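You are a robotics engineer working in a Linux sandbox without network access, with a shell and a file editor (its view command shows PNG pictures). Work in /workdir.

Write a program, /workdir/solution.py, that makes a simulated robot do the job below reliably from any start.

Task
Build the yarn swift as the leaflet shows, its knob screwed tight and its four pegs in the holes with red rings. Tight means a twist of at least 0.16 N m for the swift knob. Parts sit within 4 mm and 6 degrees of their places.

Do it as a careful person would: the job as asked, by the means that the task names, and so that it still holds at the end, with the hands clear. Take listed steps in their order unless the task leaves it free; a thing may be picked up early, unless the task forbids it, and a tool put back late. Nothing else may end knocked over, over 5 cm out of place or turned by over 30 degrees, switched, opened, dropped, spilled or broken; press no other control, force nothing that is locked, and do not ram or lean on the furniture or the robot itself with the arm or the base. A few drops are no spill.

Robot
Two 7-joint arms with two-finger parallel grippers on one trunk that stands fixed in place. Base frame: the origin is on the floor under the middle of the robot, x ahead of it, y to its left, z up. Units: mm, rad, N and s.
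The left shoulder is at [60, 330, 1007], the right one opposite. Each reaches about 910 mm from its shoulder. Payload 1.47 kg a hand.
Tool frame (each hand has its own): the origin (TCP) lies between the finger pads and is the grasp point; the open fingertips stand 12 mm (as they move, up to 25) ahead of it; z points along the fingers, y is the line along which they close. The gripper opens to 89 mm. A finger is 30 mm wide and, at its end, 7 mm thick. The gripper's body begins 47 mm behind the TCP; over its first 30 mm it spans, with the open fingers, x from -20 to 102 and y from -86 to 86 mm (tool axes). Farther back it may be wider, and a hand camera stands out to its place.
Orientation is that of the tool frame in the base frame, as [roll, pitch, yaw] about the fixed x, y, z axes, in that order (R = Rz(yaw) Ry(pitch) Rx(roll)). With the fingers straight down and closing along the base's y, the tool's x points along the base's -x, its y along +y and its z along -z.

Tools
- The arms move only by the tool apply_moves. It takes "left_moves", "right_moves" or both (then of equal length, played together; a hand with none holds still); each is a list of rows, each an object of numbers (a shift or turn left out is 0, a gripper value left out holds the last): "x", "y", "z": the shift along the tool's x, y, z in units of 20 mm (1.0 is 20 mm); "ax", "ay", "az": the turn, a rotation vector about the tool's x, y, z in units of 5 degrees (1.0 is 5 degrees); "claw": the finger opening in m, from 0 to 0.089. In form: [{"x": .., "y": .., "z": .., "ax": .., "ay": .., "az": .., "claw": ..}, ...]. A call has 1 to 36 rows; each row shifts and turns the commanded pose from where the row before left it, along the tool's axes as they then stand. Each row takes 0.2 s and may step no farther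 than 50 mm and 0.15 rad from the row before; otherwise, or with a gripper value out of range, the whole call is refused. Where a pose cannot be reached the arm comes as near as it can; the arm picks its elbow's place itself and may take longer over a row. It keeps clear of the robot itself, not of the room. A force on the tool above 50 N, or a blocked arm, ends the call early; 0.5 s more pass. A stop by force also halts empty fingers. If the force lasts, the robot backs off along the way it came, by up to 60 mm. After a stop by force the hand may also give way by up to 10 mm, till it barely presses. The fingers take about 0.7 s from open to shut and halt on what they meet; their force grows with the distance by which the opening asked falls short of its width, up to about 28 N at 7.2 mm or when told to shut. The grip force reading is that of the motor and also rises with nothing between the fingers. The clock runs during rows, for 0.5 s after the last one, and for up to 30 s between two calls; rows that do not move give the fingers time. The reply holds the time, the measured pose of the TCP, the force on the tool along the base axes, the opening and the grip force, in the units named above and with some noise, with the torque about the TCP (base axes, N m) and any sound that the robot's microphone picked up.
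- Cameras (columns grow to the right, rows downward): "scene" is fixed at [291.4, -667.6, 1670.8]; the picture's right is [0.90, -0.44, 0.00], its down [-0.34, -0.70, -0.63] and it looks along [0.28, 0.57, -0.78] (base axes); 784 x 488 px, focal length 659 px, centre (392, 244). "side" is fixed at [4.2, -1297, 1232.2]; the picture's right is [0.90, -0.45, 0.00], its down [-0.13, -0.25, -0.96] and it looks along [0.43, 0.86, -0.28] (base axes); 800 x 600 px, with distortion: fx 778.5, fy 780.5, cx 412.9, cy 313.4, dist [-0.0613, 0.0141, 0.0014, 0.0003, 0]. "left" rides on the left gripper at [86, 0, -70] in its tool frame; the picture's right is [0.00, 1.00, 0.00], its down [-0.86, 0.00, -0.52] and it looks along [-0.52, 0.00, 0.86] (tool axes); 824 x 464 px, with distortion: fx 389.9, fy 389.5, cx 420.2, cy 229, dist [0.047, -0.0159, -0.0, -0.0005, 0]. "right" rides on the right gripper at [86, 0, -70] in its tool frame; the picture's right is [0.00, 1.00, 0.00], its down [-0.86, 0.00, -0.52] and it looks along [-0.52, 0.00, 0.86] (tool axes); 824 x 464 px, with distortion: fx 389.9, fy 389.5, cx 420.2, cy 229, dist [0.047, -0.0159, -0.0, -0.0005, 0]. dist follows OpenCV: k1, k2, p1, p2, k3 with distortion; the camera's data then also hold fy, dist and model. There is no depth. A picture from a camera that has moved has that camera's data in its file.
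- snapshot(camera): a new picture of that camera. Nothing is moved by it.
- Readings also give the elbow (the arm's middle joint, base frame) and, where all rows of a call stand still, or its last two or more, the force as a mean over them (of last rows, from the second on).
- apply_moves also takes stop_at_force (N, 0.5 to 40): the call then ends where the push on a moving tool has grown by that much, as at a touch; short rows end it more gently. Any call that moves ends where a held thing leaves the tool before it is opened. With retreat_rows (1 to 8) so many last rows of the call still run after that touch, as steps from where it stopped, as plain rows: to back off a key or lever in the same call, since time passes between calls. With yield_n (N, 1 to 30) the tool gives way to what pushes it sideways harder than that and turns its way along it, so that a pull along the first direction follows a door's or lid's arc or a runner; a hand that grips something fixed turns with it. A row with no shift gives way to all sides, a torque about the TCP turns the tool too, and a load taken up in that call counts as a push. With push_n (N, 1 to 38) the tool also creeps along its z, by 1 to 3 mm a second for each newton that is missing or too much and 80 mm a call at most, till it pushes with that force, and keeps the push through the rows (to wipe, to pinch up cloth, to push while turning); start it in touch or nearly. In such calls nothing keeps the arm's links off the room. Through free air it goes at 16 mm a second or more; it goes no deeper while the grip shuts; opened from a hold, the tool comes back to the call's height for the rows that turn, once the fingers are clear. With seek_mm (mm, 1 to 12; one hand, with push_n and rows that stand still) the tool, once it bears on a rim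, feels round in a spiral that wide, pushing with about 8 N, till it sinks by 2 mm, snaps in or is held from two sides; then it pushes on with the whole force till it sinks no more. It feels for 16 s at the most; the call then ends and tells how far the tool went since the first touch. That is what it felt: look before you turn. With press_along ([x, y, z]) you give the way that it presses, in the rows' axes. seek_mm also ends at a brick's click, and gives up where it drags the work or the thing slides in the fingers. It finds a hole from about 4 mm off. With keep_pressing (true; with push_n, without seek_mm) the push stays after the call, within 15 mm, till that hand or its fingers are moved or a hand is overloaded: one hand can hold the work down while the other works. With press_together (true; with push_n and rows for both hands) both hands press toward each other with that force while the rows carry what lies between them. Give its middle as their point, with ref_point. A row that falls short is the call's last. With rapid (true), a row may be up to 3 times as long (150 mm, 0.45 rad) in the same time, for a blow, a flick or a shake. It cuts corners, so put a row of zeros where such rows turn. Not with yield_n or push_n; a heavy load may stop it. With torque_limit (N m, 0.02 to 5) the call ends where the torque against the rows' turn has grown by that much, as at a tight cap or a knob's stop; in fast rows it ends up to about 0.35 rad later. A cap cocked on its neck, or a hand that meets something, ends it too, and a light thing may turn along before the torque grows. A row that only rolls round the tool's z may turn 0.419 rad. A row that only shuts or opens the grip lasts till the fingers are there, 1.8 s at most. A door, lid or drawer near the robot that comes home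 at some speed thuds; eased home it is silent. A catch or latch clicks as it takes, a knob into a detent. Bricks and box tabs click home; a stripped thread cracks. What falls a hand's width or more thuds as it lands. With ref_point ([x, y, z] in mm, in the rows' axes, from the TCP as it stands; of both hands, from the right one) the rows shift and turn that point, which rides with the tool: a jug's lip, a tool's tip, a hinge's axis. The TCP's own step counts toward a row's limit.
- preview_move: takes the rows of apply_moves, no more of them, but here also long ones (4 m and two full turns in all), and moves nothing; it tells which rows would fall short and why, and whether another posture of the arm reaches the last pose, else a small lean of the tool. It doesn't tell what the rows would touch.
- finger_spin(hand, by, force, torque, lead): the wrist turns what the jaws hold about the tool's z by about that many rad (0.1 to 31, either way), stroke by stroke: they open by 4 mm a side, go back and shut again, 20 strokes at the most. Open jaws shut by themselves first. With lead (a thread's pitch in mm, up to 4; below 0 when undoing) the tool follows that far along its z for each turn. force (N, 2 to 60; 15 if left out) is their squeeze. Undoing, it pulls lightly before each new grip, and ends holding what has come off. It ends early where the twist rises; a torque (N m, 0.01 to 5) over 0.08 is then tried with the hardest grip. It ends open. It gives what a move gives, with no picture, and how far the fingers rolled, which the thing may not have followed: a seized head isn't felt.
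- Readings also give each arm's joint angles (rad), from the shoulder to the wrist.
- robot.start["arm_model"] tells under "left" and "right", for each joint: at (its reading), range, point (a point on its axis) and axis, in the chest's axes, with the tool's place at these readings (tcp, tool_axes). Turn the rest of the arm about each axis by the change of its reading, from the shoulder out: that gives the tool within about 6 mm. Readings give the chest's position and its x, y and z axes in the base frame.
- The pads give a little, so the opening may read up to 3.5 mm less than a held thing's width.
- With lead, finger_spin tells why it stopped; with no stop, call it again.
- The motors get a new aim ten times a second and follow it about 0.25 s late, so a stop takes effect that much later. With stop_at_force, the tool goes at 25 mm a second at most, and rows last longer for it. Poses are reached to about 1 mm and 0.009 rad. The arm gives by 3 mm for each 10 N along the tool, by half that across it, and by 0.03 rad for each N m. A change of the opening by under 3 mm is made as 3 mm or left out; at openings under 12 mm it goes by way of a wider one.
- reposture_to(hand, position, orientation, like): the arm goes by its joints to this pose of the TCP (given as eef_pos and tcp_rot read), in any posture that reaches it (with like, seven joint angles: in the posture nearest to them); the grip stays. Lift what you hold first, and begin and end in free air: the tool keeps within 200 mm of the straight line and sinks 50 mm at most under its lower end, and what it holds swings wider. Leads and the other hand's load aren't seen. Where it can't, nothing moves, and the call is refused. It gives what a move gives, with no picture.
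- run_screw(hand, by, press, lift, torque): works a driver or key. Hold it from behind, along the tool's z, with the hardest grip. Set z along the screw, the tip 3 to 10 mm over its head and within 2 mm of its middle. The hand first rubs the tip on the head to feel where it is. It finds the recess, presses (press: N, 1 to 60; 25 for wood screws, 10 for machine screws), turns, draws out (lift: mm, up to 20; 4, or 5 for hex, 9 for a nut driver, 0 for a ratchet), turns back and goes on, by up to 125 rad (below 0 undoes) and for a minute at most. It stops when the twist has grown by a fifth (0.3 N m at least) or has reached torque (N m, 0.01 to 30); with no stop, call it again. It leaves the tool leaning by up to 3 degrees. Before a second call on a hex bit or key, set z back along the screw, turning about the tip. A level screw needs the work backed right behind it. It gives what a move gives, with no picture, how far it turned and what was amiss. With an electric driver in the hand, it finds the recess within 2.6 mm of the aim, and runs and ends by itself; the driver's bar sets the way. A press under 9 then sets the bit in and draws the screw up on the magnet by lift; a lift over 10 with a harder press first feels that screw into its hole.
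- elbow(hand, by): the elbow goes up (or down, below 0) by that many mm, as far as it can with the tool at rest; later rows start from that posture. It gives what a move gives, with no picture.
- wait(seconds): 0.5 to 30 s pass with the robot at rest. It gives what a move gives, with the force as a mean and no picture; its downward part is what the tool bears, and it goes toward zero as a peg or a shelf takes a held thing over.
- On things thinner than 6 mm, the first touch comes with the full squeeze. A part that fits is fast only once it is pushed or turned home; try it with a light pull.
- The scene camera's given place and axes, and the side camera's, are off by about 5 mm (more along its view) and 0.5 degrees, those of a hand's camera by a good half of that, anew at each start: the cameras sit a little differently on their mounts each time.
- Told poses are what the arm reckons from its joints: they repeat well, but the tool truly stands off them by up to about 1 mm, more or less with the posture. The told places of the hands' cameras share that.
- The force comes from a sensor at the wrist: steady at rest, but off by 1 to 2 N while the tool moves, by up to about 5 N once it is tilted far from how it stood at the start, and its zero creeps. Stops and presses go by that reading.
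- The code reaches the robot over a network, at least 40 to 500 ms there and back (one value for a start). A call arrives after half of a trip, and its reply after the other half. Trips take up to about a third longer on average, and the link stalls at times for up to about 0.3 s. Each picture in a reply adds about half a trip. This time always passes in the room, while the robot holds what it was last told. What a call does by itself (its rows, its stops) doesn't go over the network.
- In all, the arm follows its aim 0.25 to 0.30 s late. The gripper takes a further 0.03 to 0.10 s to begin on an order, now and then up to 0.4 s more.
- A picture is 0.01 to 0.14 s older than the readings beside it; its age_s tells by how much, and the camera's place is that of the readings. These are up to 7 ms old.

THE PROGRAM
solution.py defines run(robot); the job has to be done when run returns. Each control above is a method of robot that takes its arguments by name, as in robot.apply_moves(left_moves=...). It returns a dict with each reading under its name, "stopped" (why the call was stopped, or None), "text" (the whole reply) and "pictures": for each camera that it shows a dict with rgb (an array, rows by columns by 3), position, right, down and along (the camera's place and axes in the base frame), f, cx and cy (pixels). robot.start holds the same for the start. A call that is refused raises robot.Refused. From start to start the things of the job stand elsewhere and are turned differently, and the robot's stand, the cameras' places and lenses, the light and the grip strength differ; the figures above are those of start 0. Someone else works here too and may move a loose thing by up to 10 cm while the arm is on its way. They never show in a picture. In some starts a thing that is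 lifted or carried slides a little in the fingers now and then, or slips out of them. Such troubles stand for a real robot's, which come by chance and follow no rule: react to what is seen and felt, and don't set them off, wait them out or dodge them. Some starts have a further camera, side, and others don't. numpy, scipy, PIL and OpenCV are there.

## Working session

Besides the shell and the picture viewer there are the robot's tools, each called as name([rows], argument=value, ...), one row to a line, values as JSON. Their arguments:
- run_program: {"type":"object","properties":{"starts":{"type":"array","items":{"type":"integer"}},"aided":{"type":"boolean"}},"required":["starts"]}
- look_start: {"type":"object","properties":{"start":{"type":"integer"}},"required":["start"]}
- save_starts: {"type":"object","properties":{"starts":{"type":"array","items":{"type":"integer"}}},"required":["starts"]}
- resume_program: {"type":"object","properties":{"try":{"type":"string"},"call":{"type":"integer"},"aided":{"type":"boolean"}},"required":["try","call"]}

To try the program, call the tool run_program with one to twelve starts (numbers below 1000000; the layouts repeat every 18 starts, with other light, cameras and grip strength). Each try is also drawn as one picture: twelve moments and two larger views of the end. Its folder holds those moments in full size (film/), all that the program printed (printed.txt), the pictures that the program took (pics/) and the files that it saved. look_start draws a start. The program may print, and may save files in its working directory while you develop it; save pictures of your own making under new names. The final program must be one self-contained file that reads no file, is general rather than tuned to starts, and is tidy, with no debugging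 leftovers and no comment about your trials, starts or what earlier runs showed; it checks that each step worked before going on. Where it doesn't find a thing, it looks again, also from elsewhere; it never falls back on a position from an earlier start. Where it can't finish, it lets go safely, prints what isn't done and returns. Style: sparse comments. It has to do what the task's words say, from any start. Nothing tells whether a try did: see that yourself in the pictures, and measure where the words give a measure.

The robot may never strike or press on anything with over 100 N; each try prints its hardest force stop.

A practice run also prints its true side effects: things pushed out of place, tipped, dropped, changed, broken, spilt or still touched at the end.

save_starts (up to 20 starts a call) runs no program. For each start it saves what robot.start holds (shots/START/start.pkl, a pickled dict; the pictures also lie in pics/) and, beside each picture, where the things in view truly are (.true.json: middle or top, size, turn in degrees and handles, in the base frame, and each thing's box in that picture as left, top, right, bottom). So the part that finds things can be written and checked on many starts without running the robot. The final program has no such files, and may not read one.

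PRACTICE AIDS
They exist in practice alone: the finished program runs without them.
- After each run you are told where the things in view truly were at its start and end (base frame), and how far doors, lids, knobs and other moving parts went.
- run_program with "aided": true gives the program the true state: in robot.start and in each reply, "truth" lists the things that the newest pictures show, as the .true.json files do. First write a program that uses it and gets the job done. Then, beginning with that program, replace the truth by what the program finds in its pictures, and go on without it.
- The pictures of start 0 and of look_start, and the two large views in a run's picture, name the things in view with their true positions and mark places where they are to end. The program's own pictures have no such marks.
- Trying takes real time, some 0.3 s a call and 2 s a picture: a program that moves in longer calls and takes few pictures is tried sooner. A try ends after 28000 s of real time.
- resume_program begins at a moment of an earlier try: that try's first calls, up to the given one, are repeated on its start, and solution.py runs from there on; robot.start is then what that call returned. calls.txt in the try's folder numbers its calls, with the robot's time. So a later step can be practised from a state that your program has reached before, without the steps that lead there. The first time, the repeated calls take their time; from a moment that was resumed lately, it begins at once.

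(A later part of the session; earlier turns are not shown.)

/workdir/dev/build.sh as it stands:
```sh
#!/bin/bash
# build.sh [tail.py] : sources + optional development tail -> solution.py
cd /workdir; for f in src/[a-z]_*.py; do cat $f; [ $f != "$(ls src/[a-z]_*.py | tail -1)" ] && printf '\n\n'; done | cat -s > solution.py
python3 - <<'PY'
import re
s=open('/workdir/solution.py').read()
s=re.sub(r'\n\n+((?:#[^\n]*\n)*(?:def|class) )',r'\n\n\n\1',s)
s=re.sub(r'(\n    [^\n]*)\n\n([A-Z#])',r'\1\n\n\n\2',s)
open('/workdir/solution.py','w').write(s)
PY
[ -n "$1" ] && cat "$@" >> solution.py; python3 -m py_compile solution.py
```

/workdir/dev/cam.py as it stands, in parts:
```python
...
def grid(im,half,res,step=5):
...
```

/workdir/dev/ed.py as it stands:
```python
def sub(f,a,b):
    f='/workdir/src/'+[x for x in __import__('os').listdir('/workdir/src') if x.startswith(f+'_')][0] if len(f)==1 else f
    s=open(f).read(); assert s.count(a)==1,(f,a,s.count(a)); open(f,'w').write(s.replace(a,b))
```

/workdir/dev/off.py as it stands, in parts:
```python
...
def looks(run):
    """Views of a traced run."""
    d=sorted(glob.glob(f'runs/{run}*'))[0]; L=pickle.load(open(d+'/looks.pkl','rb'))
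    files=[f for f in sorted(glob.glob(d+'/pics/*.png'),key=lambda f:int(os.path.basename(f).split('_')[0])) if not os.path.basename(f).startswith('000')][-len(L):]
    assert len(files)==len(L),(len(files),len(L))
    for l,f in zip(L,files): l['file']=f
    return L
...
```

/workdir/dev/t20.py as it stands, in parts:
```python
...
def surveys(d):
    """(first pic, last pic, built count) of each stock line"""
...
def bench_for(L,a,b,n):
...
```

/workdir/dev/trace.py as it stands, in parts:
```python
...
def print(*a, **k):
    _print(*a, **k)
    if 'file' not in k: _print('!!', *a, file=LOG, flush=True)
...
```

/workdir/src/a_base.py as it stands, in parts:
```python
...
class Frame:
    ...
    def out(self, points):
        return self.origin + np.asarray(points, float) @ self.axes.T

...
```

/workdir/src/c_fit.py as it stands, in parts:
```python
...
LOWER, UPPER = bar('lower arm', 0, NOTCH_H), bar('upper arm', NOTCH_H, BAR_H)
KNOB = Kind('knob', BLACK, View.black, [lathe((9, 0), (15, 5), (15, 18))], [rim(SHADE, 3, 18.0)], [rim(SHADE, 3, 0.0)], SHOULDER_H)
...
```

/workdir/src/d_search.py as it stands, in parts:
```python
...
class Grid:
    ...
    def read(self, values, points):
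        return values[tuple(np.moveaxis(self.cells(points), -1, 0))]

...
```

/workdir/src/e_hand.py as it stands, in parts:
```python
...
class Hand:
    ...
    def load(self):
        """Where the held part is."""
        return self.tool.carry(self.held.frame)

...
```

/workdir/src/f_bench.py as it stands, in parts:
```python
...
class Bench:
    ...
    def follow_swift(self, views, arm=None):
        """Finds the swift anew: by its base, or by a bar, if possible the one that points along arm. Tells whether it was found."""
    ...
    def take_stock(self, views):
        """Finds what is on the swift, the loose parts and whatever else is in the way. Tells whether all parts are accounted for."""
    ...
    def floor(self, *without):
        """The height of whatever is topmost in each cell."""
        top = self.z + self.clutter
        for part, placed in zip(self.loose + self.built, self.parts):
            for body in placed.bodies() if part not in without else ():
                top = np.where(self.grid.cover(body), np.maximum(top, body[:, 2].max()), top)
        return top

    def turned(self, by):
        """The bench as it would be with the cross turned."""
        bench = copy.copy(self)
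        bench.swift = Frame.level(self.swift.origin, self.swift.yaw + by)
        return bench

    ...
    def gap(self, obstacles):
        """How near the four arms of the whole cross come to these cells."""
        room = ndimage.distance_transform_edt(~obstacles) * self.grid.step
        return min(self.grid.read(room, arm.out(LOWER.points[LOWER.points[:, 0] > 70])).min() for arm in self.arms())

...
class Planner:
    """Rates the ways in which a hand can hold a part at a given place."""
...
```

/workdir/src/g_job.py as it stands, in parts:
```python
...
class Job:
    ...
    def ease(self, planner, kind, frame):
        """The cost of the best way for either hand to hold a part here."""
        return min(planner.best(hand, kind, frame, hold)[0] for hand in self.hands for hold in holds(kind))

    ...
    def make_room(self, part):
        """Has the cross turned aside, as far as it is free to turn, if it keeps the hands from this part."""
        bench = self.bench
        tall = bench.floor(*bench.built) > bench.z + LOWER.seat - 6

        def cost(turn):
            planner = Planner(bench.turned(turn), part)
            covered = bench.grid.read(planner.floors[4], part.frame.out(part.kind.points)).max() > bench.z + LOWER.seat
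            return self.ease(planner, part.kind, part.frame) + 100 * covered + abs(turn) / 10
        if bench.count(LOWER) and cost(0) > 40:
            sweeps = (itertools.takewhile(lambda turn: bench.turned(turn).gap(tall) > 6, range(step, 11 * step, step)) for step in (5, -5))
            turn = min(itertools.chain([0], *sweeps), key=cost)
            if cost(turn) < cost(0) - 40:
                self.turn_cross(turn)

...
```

```bash
cd /workdir && cat dev/tr.sh; W=170 dev/tr.sh 043_start0 '> add knob' 'turned aside' | grep -v "fit \|agree\|swing" | cut -c1-190 | head -120
```

```text
#!/bin/bash
# tr.sh run from to : trace without surveys
awk '/^> survey/{print; skip=1} /^> add|^!!|^= stock/{skip=0} !skip' /workdir/runs/$1*/trace.txt | sed -n "/$2/,/${3:-NEVER}/p" | sed "s/ hand)//; s/{'stop_at_force': \([0-9]*\)}/S\1/; s/  */ /g; s/\[ /[/g" | cut -c1-${W:-210}
> add knob (after call 134)
> pick right (after call 134)
 #135 258s r [538.5 -23.2 828.6] F [0.2 0.1 -0.1] op 42.5 
 pic 25 call 137 j [0.5 0.5 0.1 1.8 -0. 0.8 0.8]
 #138 261s r [539.5 -22.2 828.5] F [0.1 0.1 -0.1] op 42.5 
 #139 265s r [539.3 -21. 802. ] F [-0.2 -0.3 2.7] op 42.5 S6 row 17 (right: FORCE 
 #140 267s r [539.3 -20.7 801. ] F [-0.8 0.1 3.5] op 42.5 S6 row 5 (right: FORCE 
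 #141 269s r [540. -18.5 799.6] F [-0.8 0.2 3.8] op 42.9 S6 row 6 (right: FORCE 
 #142 272s r [541. -15.8 789.4] F [0.3 -0.9 2.6] op 54.8 S6 row 10 (right: FORCE 
 #143 275s r [541.1 -13.9 778.4] F [-1. 0.3 3.8] op 41.4 S6 row 11 (right: FORCE 
 #144 278s r [541.7 -14. 765.3] F [-0.1 0. 3.9] op 43.3 S6 row 11 (right: FORCE 
 #145 280s r [541.7 -14. 765.4] F [-0.4 0. 4.2] op 43.3 S6 row 5 (right: FORCE 
 #146 282s r [539.4 -16. 833.7] F [0.3 -0.3 0.1] op 43.7 
!! Setback: the knob is not between the fingers.
 #147 284s r [535.4 -19.7 1018.2] F [0.2 -0.1 0.1] op 43.7 
 #149 288s r [400.5 -479.8 1040.4] F [0.2 0.3 0.1] op 43.7 
> survey (after call 149)
= stock 6 4 [('peg', [642.0, -233.0, 784.0], 0), ('peg', [649.0, 112.0, 784.0], 0), ('peg', [710.0, 131.0, 784.0], 0), ('peg', [703.0, -213.0, 784.0], 0), ('knob', [540.0
> add knob (after call 177)
> pick right (after call 177)
 #179 342s r [539.5 -22.5 828.6] F [0.5 0. -0.6] op 44.0 
 pic 32 call 181 j [0.5 0.5 0.1 1.8 -0.1 0.9 -2. ]
 #182 345s r [538.8 -21.1 828.9] F [0.2 0.1 -0. ] op 44.0 
 #183 349s r [538.4 -20.7 804.2] F [-0.6 -0.4 1.8] op 44.0 S6 row 16 (right: FORCE 
 #184 351s r [539.2 -20. 801.5] F [-0.7 -0.4 3.5] op 44.4 S6 row 6 (right: FORCE 
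 #185 353s r [540.2 -18.1 799.9] F [-0.4 -0.1 3.3] op 44.8 S6 row 6 (right: FORCE 
 #186 355s r [542.9 -15.1 792.9] F [-1.2 0. 2.5] op 45.5 S6 row 9 (right: FORCE 
 #187 359s r [544.6 -14.9 775.9] F [0. -0.4 4.9] op 38.9 S6 row 14 (right: FORCE 
 #188 362s r [545.3 -15.1 765. ] F [-0.4 0.2 4.3] op 48.5 S6 row 10 (right: FORCE 
 #189 364s r [545.4 -14.8 764.8] F [-0.5 0.3 4.3] op 48.5 S6 row 5 (right: FORCE 
 #190 366s r [541.5 -16.8 833. ] F [0.3 0.1 0.3] op 44.0 
!! Setback: the knob is not between the fingers.
 #191 368s r [536.6 -19.7 1017.2] F [0.4 0. -0.3] op 44.0 
 #193 374s r [400.3 -479.5 1039.6] F [0.3 -0.3 0.1] op 44.0 
> survey (after call 193)
= stock 6 4 [('peg', [642.0, -233.0, 784.0], 0), ('peg', [649.0, 112.0, 784.0], 0), ('peg', [710.0, 131.0, 784.0], 0), ('peg', [702.0, -213.0, 784.0], 0), ('knob', [540.0
> add knob (after call 221)
> turn_cross (after call 221)
 #223 428s l [575.5 -12.8 835.1] F [0.8 -0.2 0.2] op 42.2 
 #224 434s l [575.5 -12.5 795.1] F [0.9 0.1 0.3] op 42.2 S6 
 #225 436s l [590.7 15.8 795.1] F [0.8 0.1 0.1] op 42.2 S8 
 #226 439s l [590.4 16.1 865.5] F [0.7 0.1 0.4] op 42.2 
!! Setback: the cross had to be turned aside.
> add knob (after call 257)
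> pick right (after call 257)
 #259 500s r [540.2 -21.3 828.4] F [0.4 0.3 -0.2] op 43.7 
 pic 45 call 261 j [0.5 0.5 0. 1.8 -0. 0.9 -0.3]
 #262 503s r [540.8 -20.3 828.6] F [0.3 -0. 0.2] op 43.7 
 #263 511s r [541.3 -20. 757.3] F [0.8 0.1 0.3] op 43.7 S6 
 #264 513s r [540.6 -20.2 749. ] F [0.4 0.1 -0.2] op 43.7 S6 
 pic 46 call 266 j [0.5 0.6 0. 1.8 -0. 0.7 -0.3]
 #267 516s r [540.6 -20.2 749.1] F [0.4 0.1 -0.2] op 31.8 
 #268 518s r [540.7 -20. 779. ] F [0.3 0.4 0.1] op 31.8 
> present right (after call 268)
 #269 521s r [670.8 -43.4 853.1] F [0.8 0.1 0.1] op 31.8 
 pic 47 call 271 held swift knob off(tool) [-0.4 0.8 1.2] tilt 1 j [0.5 0.8 -0.1 1.1 0.1 1.2 -0.1]
 in hand [0.5 -0.5 -0.2] [-0. -0.5 -0. ]
 #272 524s r [670.8 -41.1 833. ] F [0.7 0. -0.2] op 31.8 
 #273 527s r [671.2 -41.7 822.1] F [0.6 0. 0.4] op 31.8 S4 row 9 (right: FORCE 
 #274 528s r [671.2 -41.7 822.1] F [0.8 0.1 0.3] op 31.8 S4 row 3 (right: FORCE 
 #275 531s r [671.1 -42. 822. ] F [-0.7 -0.6 3.6] op 31.8 {'push_n': 4} 
 #276 532s r [671.1 -42. 822. ] F [0.2 -0.2 2.6] op 31.8 
 #277 533s r [671.1 -42. 822. ] F [0.3 -0.2 2.9] op 31.8 
 #278 535s r [671.1 -42.1 822. ] F [1. 0.2 1. ] op 31.8 
 #279 536s r [671.1 -42.1 822. ] F [1.4 0.3 -1.5] op 31.8 
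 #280 538s r [671.1 -42.1 822. ] F [1.5 0.5 -4.3] op 31.8 
> tighten right (after call 280)
 #281 540s r [671.2 -42. 822.2] F [0.2 -0.3 0.2] op 44.0 
 #282 541s r [670.5 -41.1 824.6] F [0.9 -0.1 -0.4] op 44.0 
 #283 569s r [671.1 -41.8 823.8] F [0.3 0.3 -0.1] op 48.1 {'by': 6.283185307179586, 'force': 15, 'torque': 0.25, 'lead': 1} fingers rolled: 6.283 | strokes: 4
 #284 570s r [671.2 -41.9 824. ] F [0.9 0.6 0. ] op 48.1 
 #285 599s r [671.1 -41.6 823.3] F [0.9 -0. 0. ] op 47.7 {'by': 6.283185307179586, 'force': 15, 'torque': 0.25, 'lead': 1} fingers rolled: 6.283 | strokes: 4
 #286 600s r [671.1 -41.7 823.3] F [0.9 0. -0.2] op 47.7 
 #287 629s r [670.9 -41.9 822.7] F [0.9 0.3 -0.1] op 47.7 {'by': 6.283185307179586, 'force': 15, 'torque': 0.25, 'lead': 1} fingers rolled: 6.283 | strokes: 4
 #288 630s r [670.9 -41.9 822.7] F [0.9 0.2 -0.2] op 47.7 
 #289 659s r [670.7 -41.8 821.8] F [0.8 0.4 0.1] op 47.7 {'by': 6.283185307179586, 'force': 15, 'torque': 0.25, 'lead': 1} fingers rolled: 6.283 | strokes: 4
 #290 660s r [670.7 -41.8 821.8] F [0.8 0.4 0. ] op 47.7 
 #291 689s r [670.7 -41.8 820.9] F [0.7 0.3 0.1] op 47.7 {'by': 6.283185307179586, 'force': 15, 'torque': 0.25, 'lead': 1} fingers rolled: 6.283 | strokes: 4
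 #292 690s r [670.6 -42. 820.8] F [0.5 0.4 0. ] op 47.7 
 #293 717s r [671.5 -42.4 820.2] F [0.5 0. -0. ] op 47.7 {'by': 6.283185307179586, 'force': 15, 'torque': 0.25, 'lead': 1} the twist at the wrist rose to the torque asked
> let_go right knob (after call 293)
 #294 719s r [671.5 -42.4 820.2] F [0.5 0.1 -0. ] op 43.7 
 #295 721s r [671.5 -42.7 890.3] F [0.4 0.2 0.3] op 43.7 
 pic 48 call 297 j [0.6 0.8 -0.2 1. 0.2 1.3 1.8]
> add peg (after call 297)
> pick right (after call 297)
 #298 728s r [703.2 -213.5 887. ] F [0.5 0.6 -0.3] op 32.6 
 pic 49 call 300 j [0.2 0.7 0. 1.3 -0. 1.2 0. ]
 #301 731s r [703.2 -213.4 886.9] F [0.5 0.7 -0.3] op 32.6 
 #302 739s r [704.1 -212.7 814.7] F [0.9 0.2 -0.4] op 32.6 S6 
 #303 741s r [703.6 -213. 806.2] F [0.8 0.3 -0.3] op 32.6 S6 
 pic 50 call 305 j [0.2 0.8 0. 1.3 -0. 1. 0. ]
 #306 744s r [703.6 -213. 806.2] F [0.8 0.4 -0.3] op 15.5 
 #307 746s r [703.7 -213. 836.8] F [0.5 0.1 -0.3] op 15.5 
> present right (after call 307)
 #308 750s r [574. 21. 901.8] F [0.8 0.4 -0.1] op 15.5 
 pic 51 call 310 held swift peg off(tool) [-0.1 0.6 1.8] tilt 0 j [0.5 0.6 0.2 1.4 -0.1 1.1 0. ]
 in hand [-0. -0.7 -0. ] [0. 0. -0.]
 #311 753s r [571. 23.5 882. ] F [0.8 0.4 -0.6] op 15.5 
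 #312 756s r [570.6 23.4 859.8] F [0.7 0.3 0.2] op 15.5 S6 
 #313 758s r [570.6 23.6 859.2] F [0.6 0.4 0.3] op 15.5 
 #314 759s r [570.5 23.4 858.2] F [0.7 0. 0.7] op 15.5 
 #315 761s r [570.7 23.5 857.4] F [0.9 0.1 1. ] op 15.5 
 #316 762s r [570.7 23.5 857. ] F [0.9 0.1 1.6] op 15.5 
 #317 763s r [571.3 23. 856.7] F [-0.1 0.9 2.2] op 15.5 
 #318 765s r [571.5 22.8 856.6] F [0. 0.9 2.1] op 15.5 
 #319 766s r [572.6 21.7 856.4] F [1.1 0.1 0.5] op 15.5 
 #320 768s r [572.7 21.9 856.6] F [1.1 0. 0.3] op 15.5 
 #321 770s r [573.1 21.9 843.6] F [0.9 0.4 1.5] op 15.5 S4 
 #322 772s r [573.2 21.5 846.9] F [1.1 -0.1 0.1] op 15.5 
> let_go right peg (after call 322)
 #323 773s r [573.2 21.6 846.8] F [0.8 0. -0.1] op 32.9 
 #324 775s r [573.5 21.9 916.5] F [0.8 0.2 0.1] op 32.9 
 pic 52 call 326 j [0.5 0.6 0.2 1.4 -0.1 1.2 0. ]
```

```bash
cd /workdir && grep -n "^= stock" runs/043_start0/trace.txt runs/043_start15/trace.txt | cut -c1-60; cat > dev/t26.py <<'E'
import sys
args=sys.argv[1:]; __name__='x'
exec(open('dev/t20.py').read())
class R:
    start=pickle.load(open(sorted(glob.glob('shots/*/start.pkl'))[0],'rb'))
for arg in args:
    run,k=arg.split(':'); d=sorted(glob.glob(f'runs/{run}*'))[0]; a,b,n=surveys(d)[int(k)]
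    L=looks(run); V,B,T=bench_for(L,a,b,n); B.follow_swift(V); B.take_stock(V)
    J=Job(R); J.bench=B; part=[p for p in B.loose if p.kind.upright is KNOB][0]
    print(B.swift.origin,B.swift.yaw,part.middle,[t['yaw'] for t in T if 'lower' in t['name']])
    tall = B.floor(*B.built) > B.z + LOWER.seat - 6
    for turn in range(-50,51,5):
        pl=Planner(B.turned(turn),part)
        print(turn,'gap %.0f'%B.turned(turn).gap(tall),'ease %.0f'%J.ease(pl,part.kind,part.frame),B.grid.read(pl.floors[4], part.frame.out(part.kind.points)).max()-B.z)
E
python3 dev/t26.py 043_start0:1 043_start15:1
```

```text
runs/043_start0/trace.txt:81:= stock 12 1 [('lower arm', [60
runs/043_start0/trace.txt:344:= stock 6 4 [('peg', [642.0, -
runs/043_start0/trace.txt:473:= stock 6 4 [('peg', [642.0, -
runs/043_start0/trace.txt:591:= stock 6 4 [('peg', [649.0, 1
runs/043_start15/trace.txt:84:= stock 12 1 [('upper arm', [5
runs/043_start15/trace.txt:338:= stock 6 4 [('peg', [599.0, 
[670.6  -43.72 721.18] -15.559389312431444 [539.57 -22.4  730.18] [-16.0]
-50 gap 18 ease 1 -2.1040419937889965e-05
-45 gap 30 ease 1 -2.1040419937889965e-05
-40 gap 45 ease 1 -2.1040419937889965e-05
-35 gap 59 ease 1 -2.1040419937889965e-05
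-30 gap 56 ease 1 -2.1040419937889965e-05
-25 gap 49 ease 1 -2.1040419937889965e-05
-20 gap 45 ease 1 -2.1040419937889965e-05
-15 gap 34 ease 2 -2.1040419937889965e-05
-10 gap 17 ease 11 -2.1040419937889965e-05
-5 gap 6 ease 103 65.99997895958006
0 gap 6 ease 111 65.99997895958006
5 gap 6 ease 27 65.99997895958006
10 gap 6 ease 99 65.99997895958006
15 gap 4 ease 111 65.99997895958006
20 gap 0 ease 99 65.99997895958006
25 gap 0 ease 11 -2.1040419937889965e-05
30 gap 0 ease 1 -2.1040419937889965e-05
35 gap 4 ease 1 -2.1040419937889965e-05
40 gap 18 ease 1 -2.1040419937889965e-05
45 gap 30 ease 1 -2.1040419937889965e-05
50 gap 45 ease 1 -2.1040419937889965e-05
[554.35 -71.06 720.02] -25.404632064193123 [400.94  20.28 729.02] [-25.0]
-50 gap 0 ease 0 1.1328975233482197e-05
-45 gap 0 ease 0 1.1328975233482197e-05
-40 gap 4 ease 0 1.1328975233482197e-05
-35 gap 16 ease 0 1.1328975233482197e-05
-30 gap 26 ease 0 1.1328975233482197e-05
-25 gap 40 ease 0 1.1328975233482197e-05
-20 gap 40 ease 1 1.1328975233482197e-05
-15 gap 26 ease 2 66.00001132897523
-10 gap 13 ease 11 66.00001132897523
-5 gap 6 ease 11 66.00001132897523
0 gap 12 ease 5 66.00001132897523
5 gap 6 ease 1 66.00001132897523
10 gap 4 ease 1 1.1328975233482197e-05
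15 gap 0 ease 0 1.1328975233482197e-05
20 gap 4 ease 0 1.1328975233482197e-05
25 gap 0 ease 0 1.1328975233482197e-05
30 gap 4 ease 0 1.1328975233482197e-05
35 gap 0 ease 0 1.1328975233482197e-05
40 gap 0 ease 0 1.1328975233482197e-05
45 gap 0 ease 0 1.1328975233482197e-05
50 gap 4 ease 0 1.1328975233482197e-05
```

```bash
cd /workdir && cat dev/t21.py; python3 dev/t21.py 043_start0:1 043_start15:1
```

```text
# floor map of a traced survey with the true footprints: t21.py RUN:index ...
import sys
args=sys.argv[1:]; __name__='x'
exec(open('dev/t20.py').read())
ims=[]
for arg in args:
    run,k=arg.split(':'); d=sorted(glob.glob(f'runs/{run}*'))[0]; L=looks(run); a,b,n=surveys(d)[int(k)]
    V,B,T=bench_for(L,a,b,n); B.follow_swift(V); B.take_stock(V)
    g=B.grid; S=3
    im=cv2.applyColorMap(np.clip((B.floor()-B.z)*2.3,0,255).astype(np.uint8),cv2.COLORMAP_VIRIDIS)
    im=cv2.resize(im,None,fx=S*2,fy=S*2,interpolation=cv2.INTER_NEAREST)
    for t in T:
        if 'block' in t['name']:
            f=Frame.level(t['centre'],t['yaw']); w,h,_=np.array(t['size'])/2
            P=f.out([[w,h,0],[-w,h,0],[-w,-h,0],[w,-h,0]]); uv=((P[:,:2]-g.low)/g.step+0.5)*S*2
            cv2.polylines(im,[uv[:,::-1].round().astype(np.int32)],True,(0,0,255),1)
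    c=(g.cells(B.swift.origin)*S*2); im=im[max(c[0]-350,0):c[0]+350, c[1]-560:c[1]+560][::-1,::-1]
    ims.append(cv2.resize(im,(800,500),interpolation=cv2.INTER_AREA))
    if len(args)<3: ims.append(cv2.resize(V[0].rgb[...,::-1],(800,500)))
sheet(ims,2)
```

View /workdir/v/a.png

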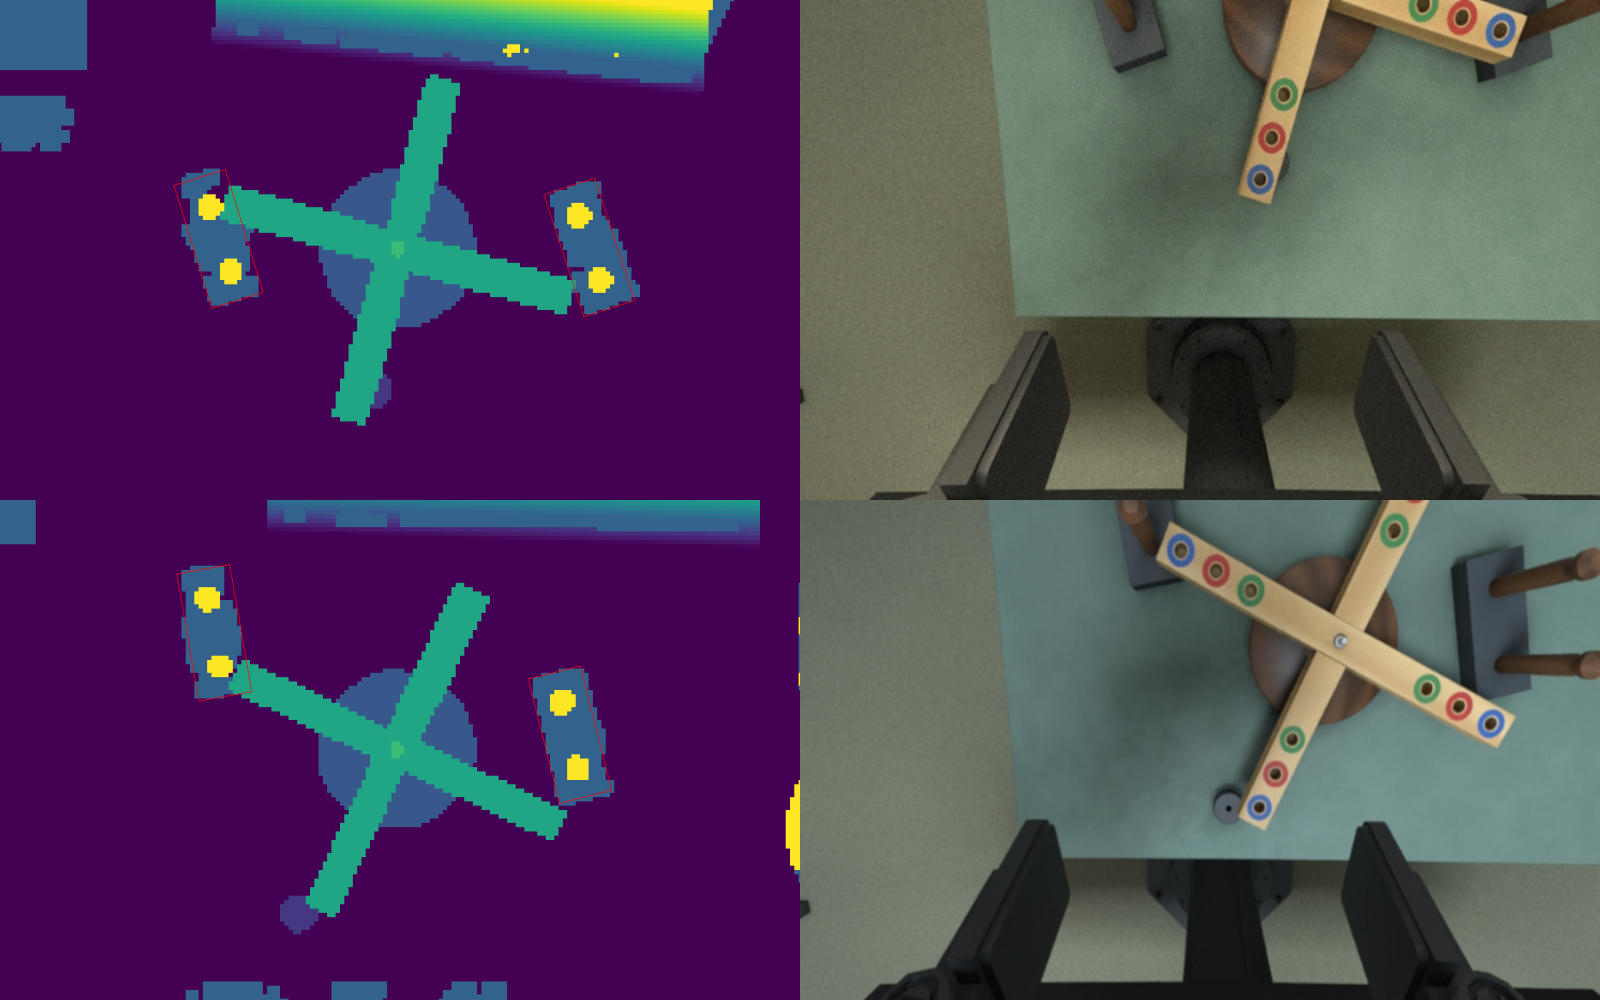

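```bash
cd /workdir && python3 - <<'E'
exec(open('dev/ed.py').read())
sub('g',"""            sweeps = (itertools.takewhile(lambda turn: bench.turned(turn).gap(tall) > 6, range(step, 11 * step, step)) for step in (5, -5))
""","""            least = np.clip(bench.gap(tall), 4, 7)
            sweeps = (itertools.takewhile(lambda turn: bench.turned(turn).gap(tall) >= least, range(step, 11 * step, step)) for step in (5, -5))
""")
E
dev/build.sh dev/trace.py; cat dev/sum.sh
```

```text
#!/bin/bash
# sum.sh RUN : printed lines, slides and seeks of each start of a run
for d in /workdir/runs/$1*; do echo "== $(basename $d) seeks $(grep -c seek_mm $d/trace.txt) presents $(grep -c '> present' $d/trace.txt)"; grep -n -e '^!!' -e 'left the tool' $d/trace.txt | cut -c1-150; grep 'held .* off(tool)' $d/trace.txt | python3 -c "
import sys,re
last=None
for l in sys.stdin:
    m=re.search(r'call (\d+) held (.*) off\(tool\) \[(.*)\] tilt (\d+)',l); v=[float(x) for x in m[3].split()]
    if (max(map(abs,v))>2.4 or int(m[4])>1) and m[2]!=last: print('   slide',m[1],m[2],v,m[4]); last=m[2]
"; done
```

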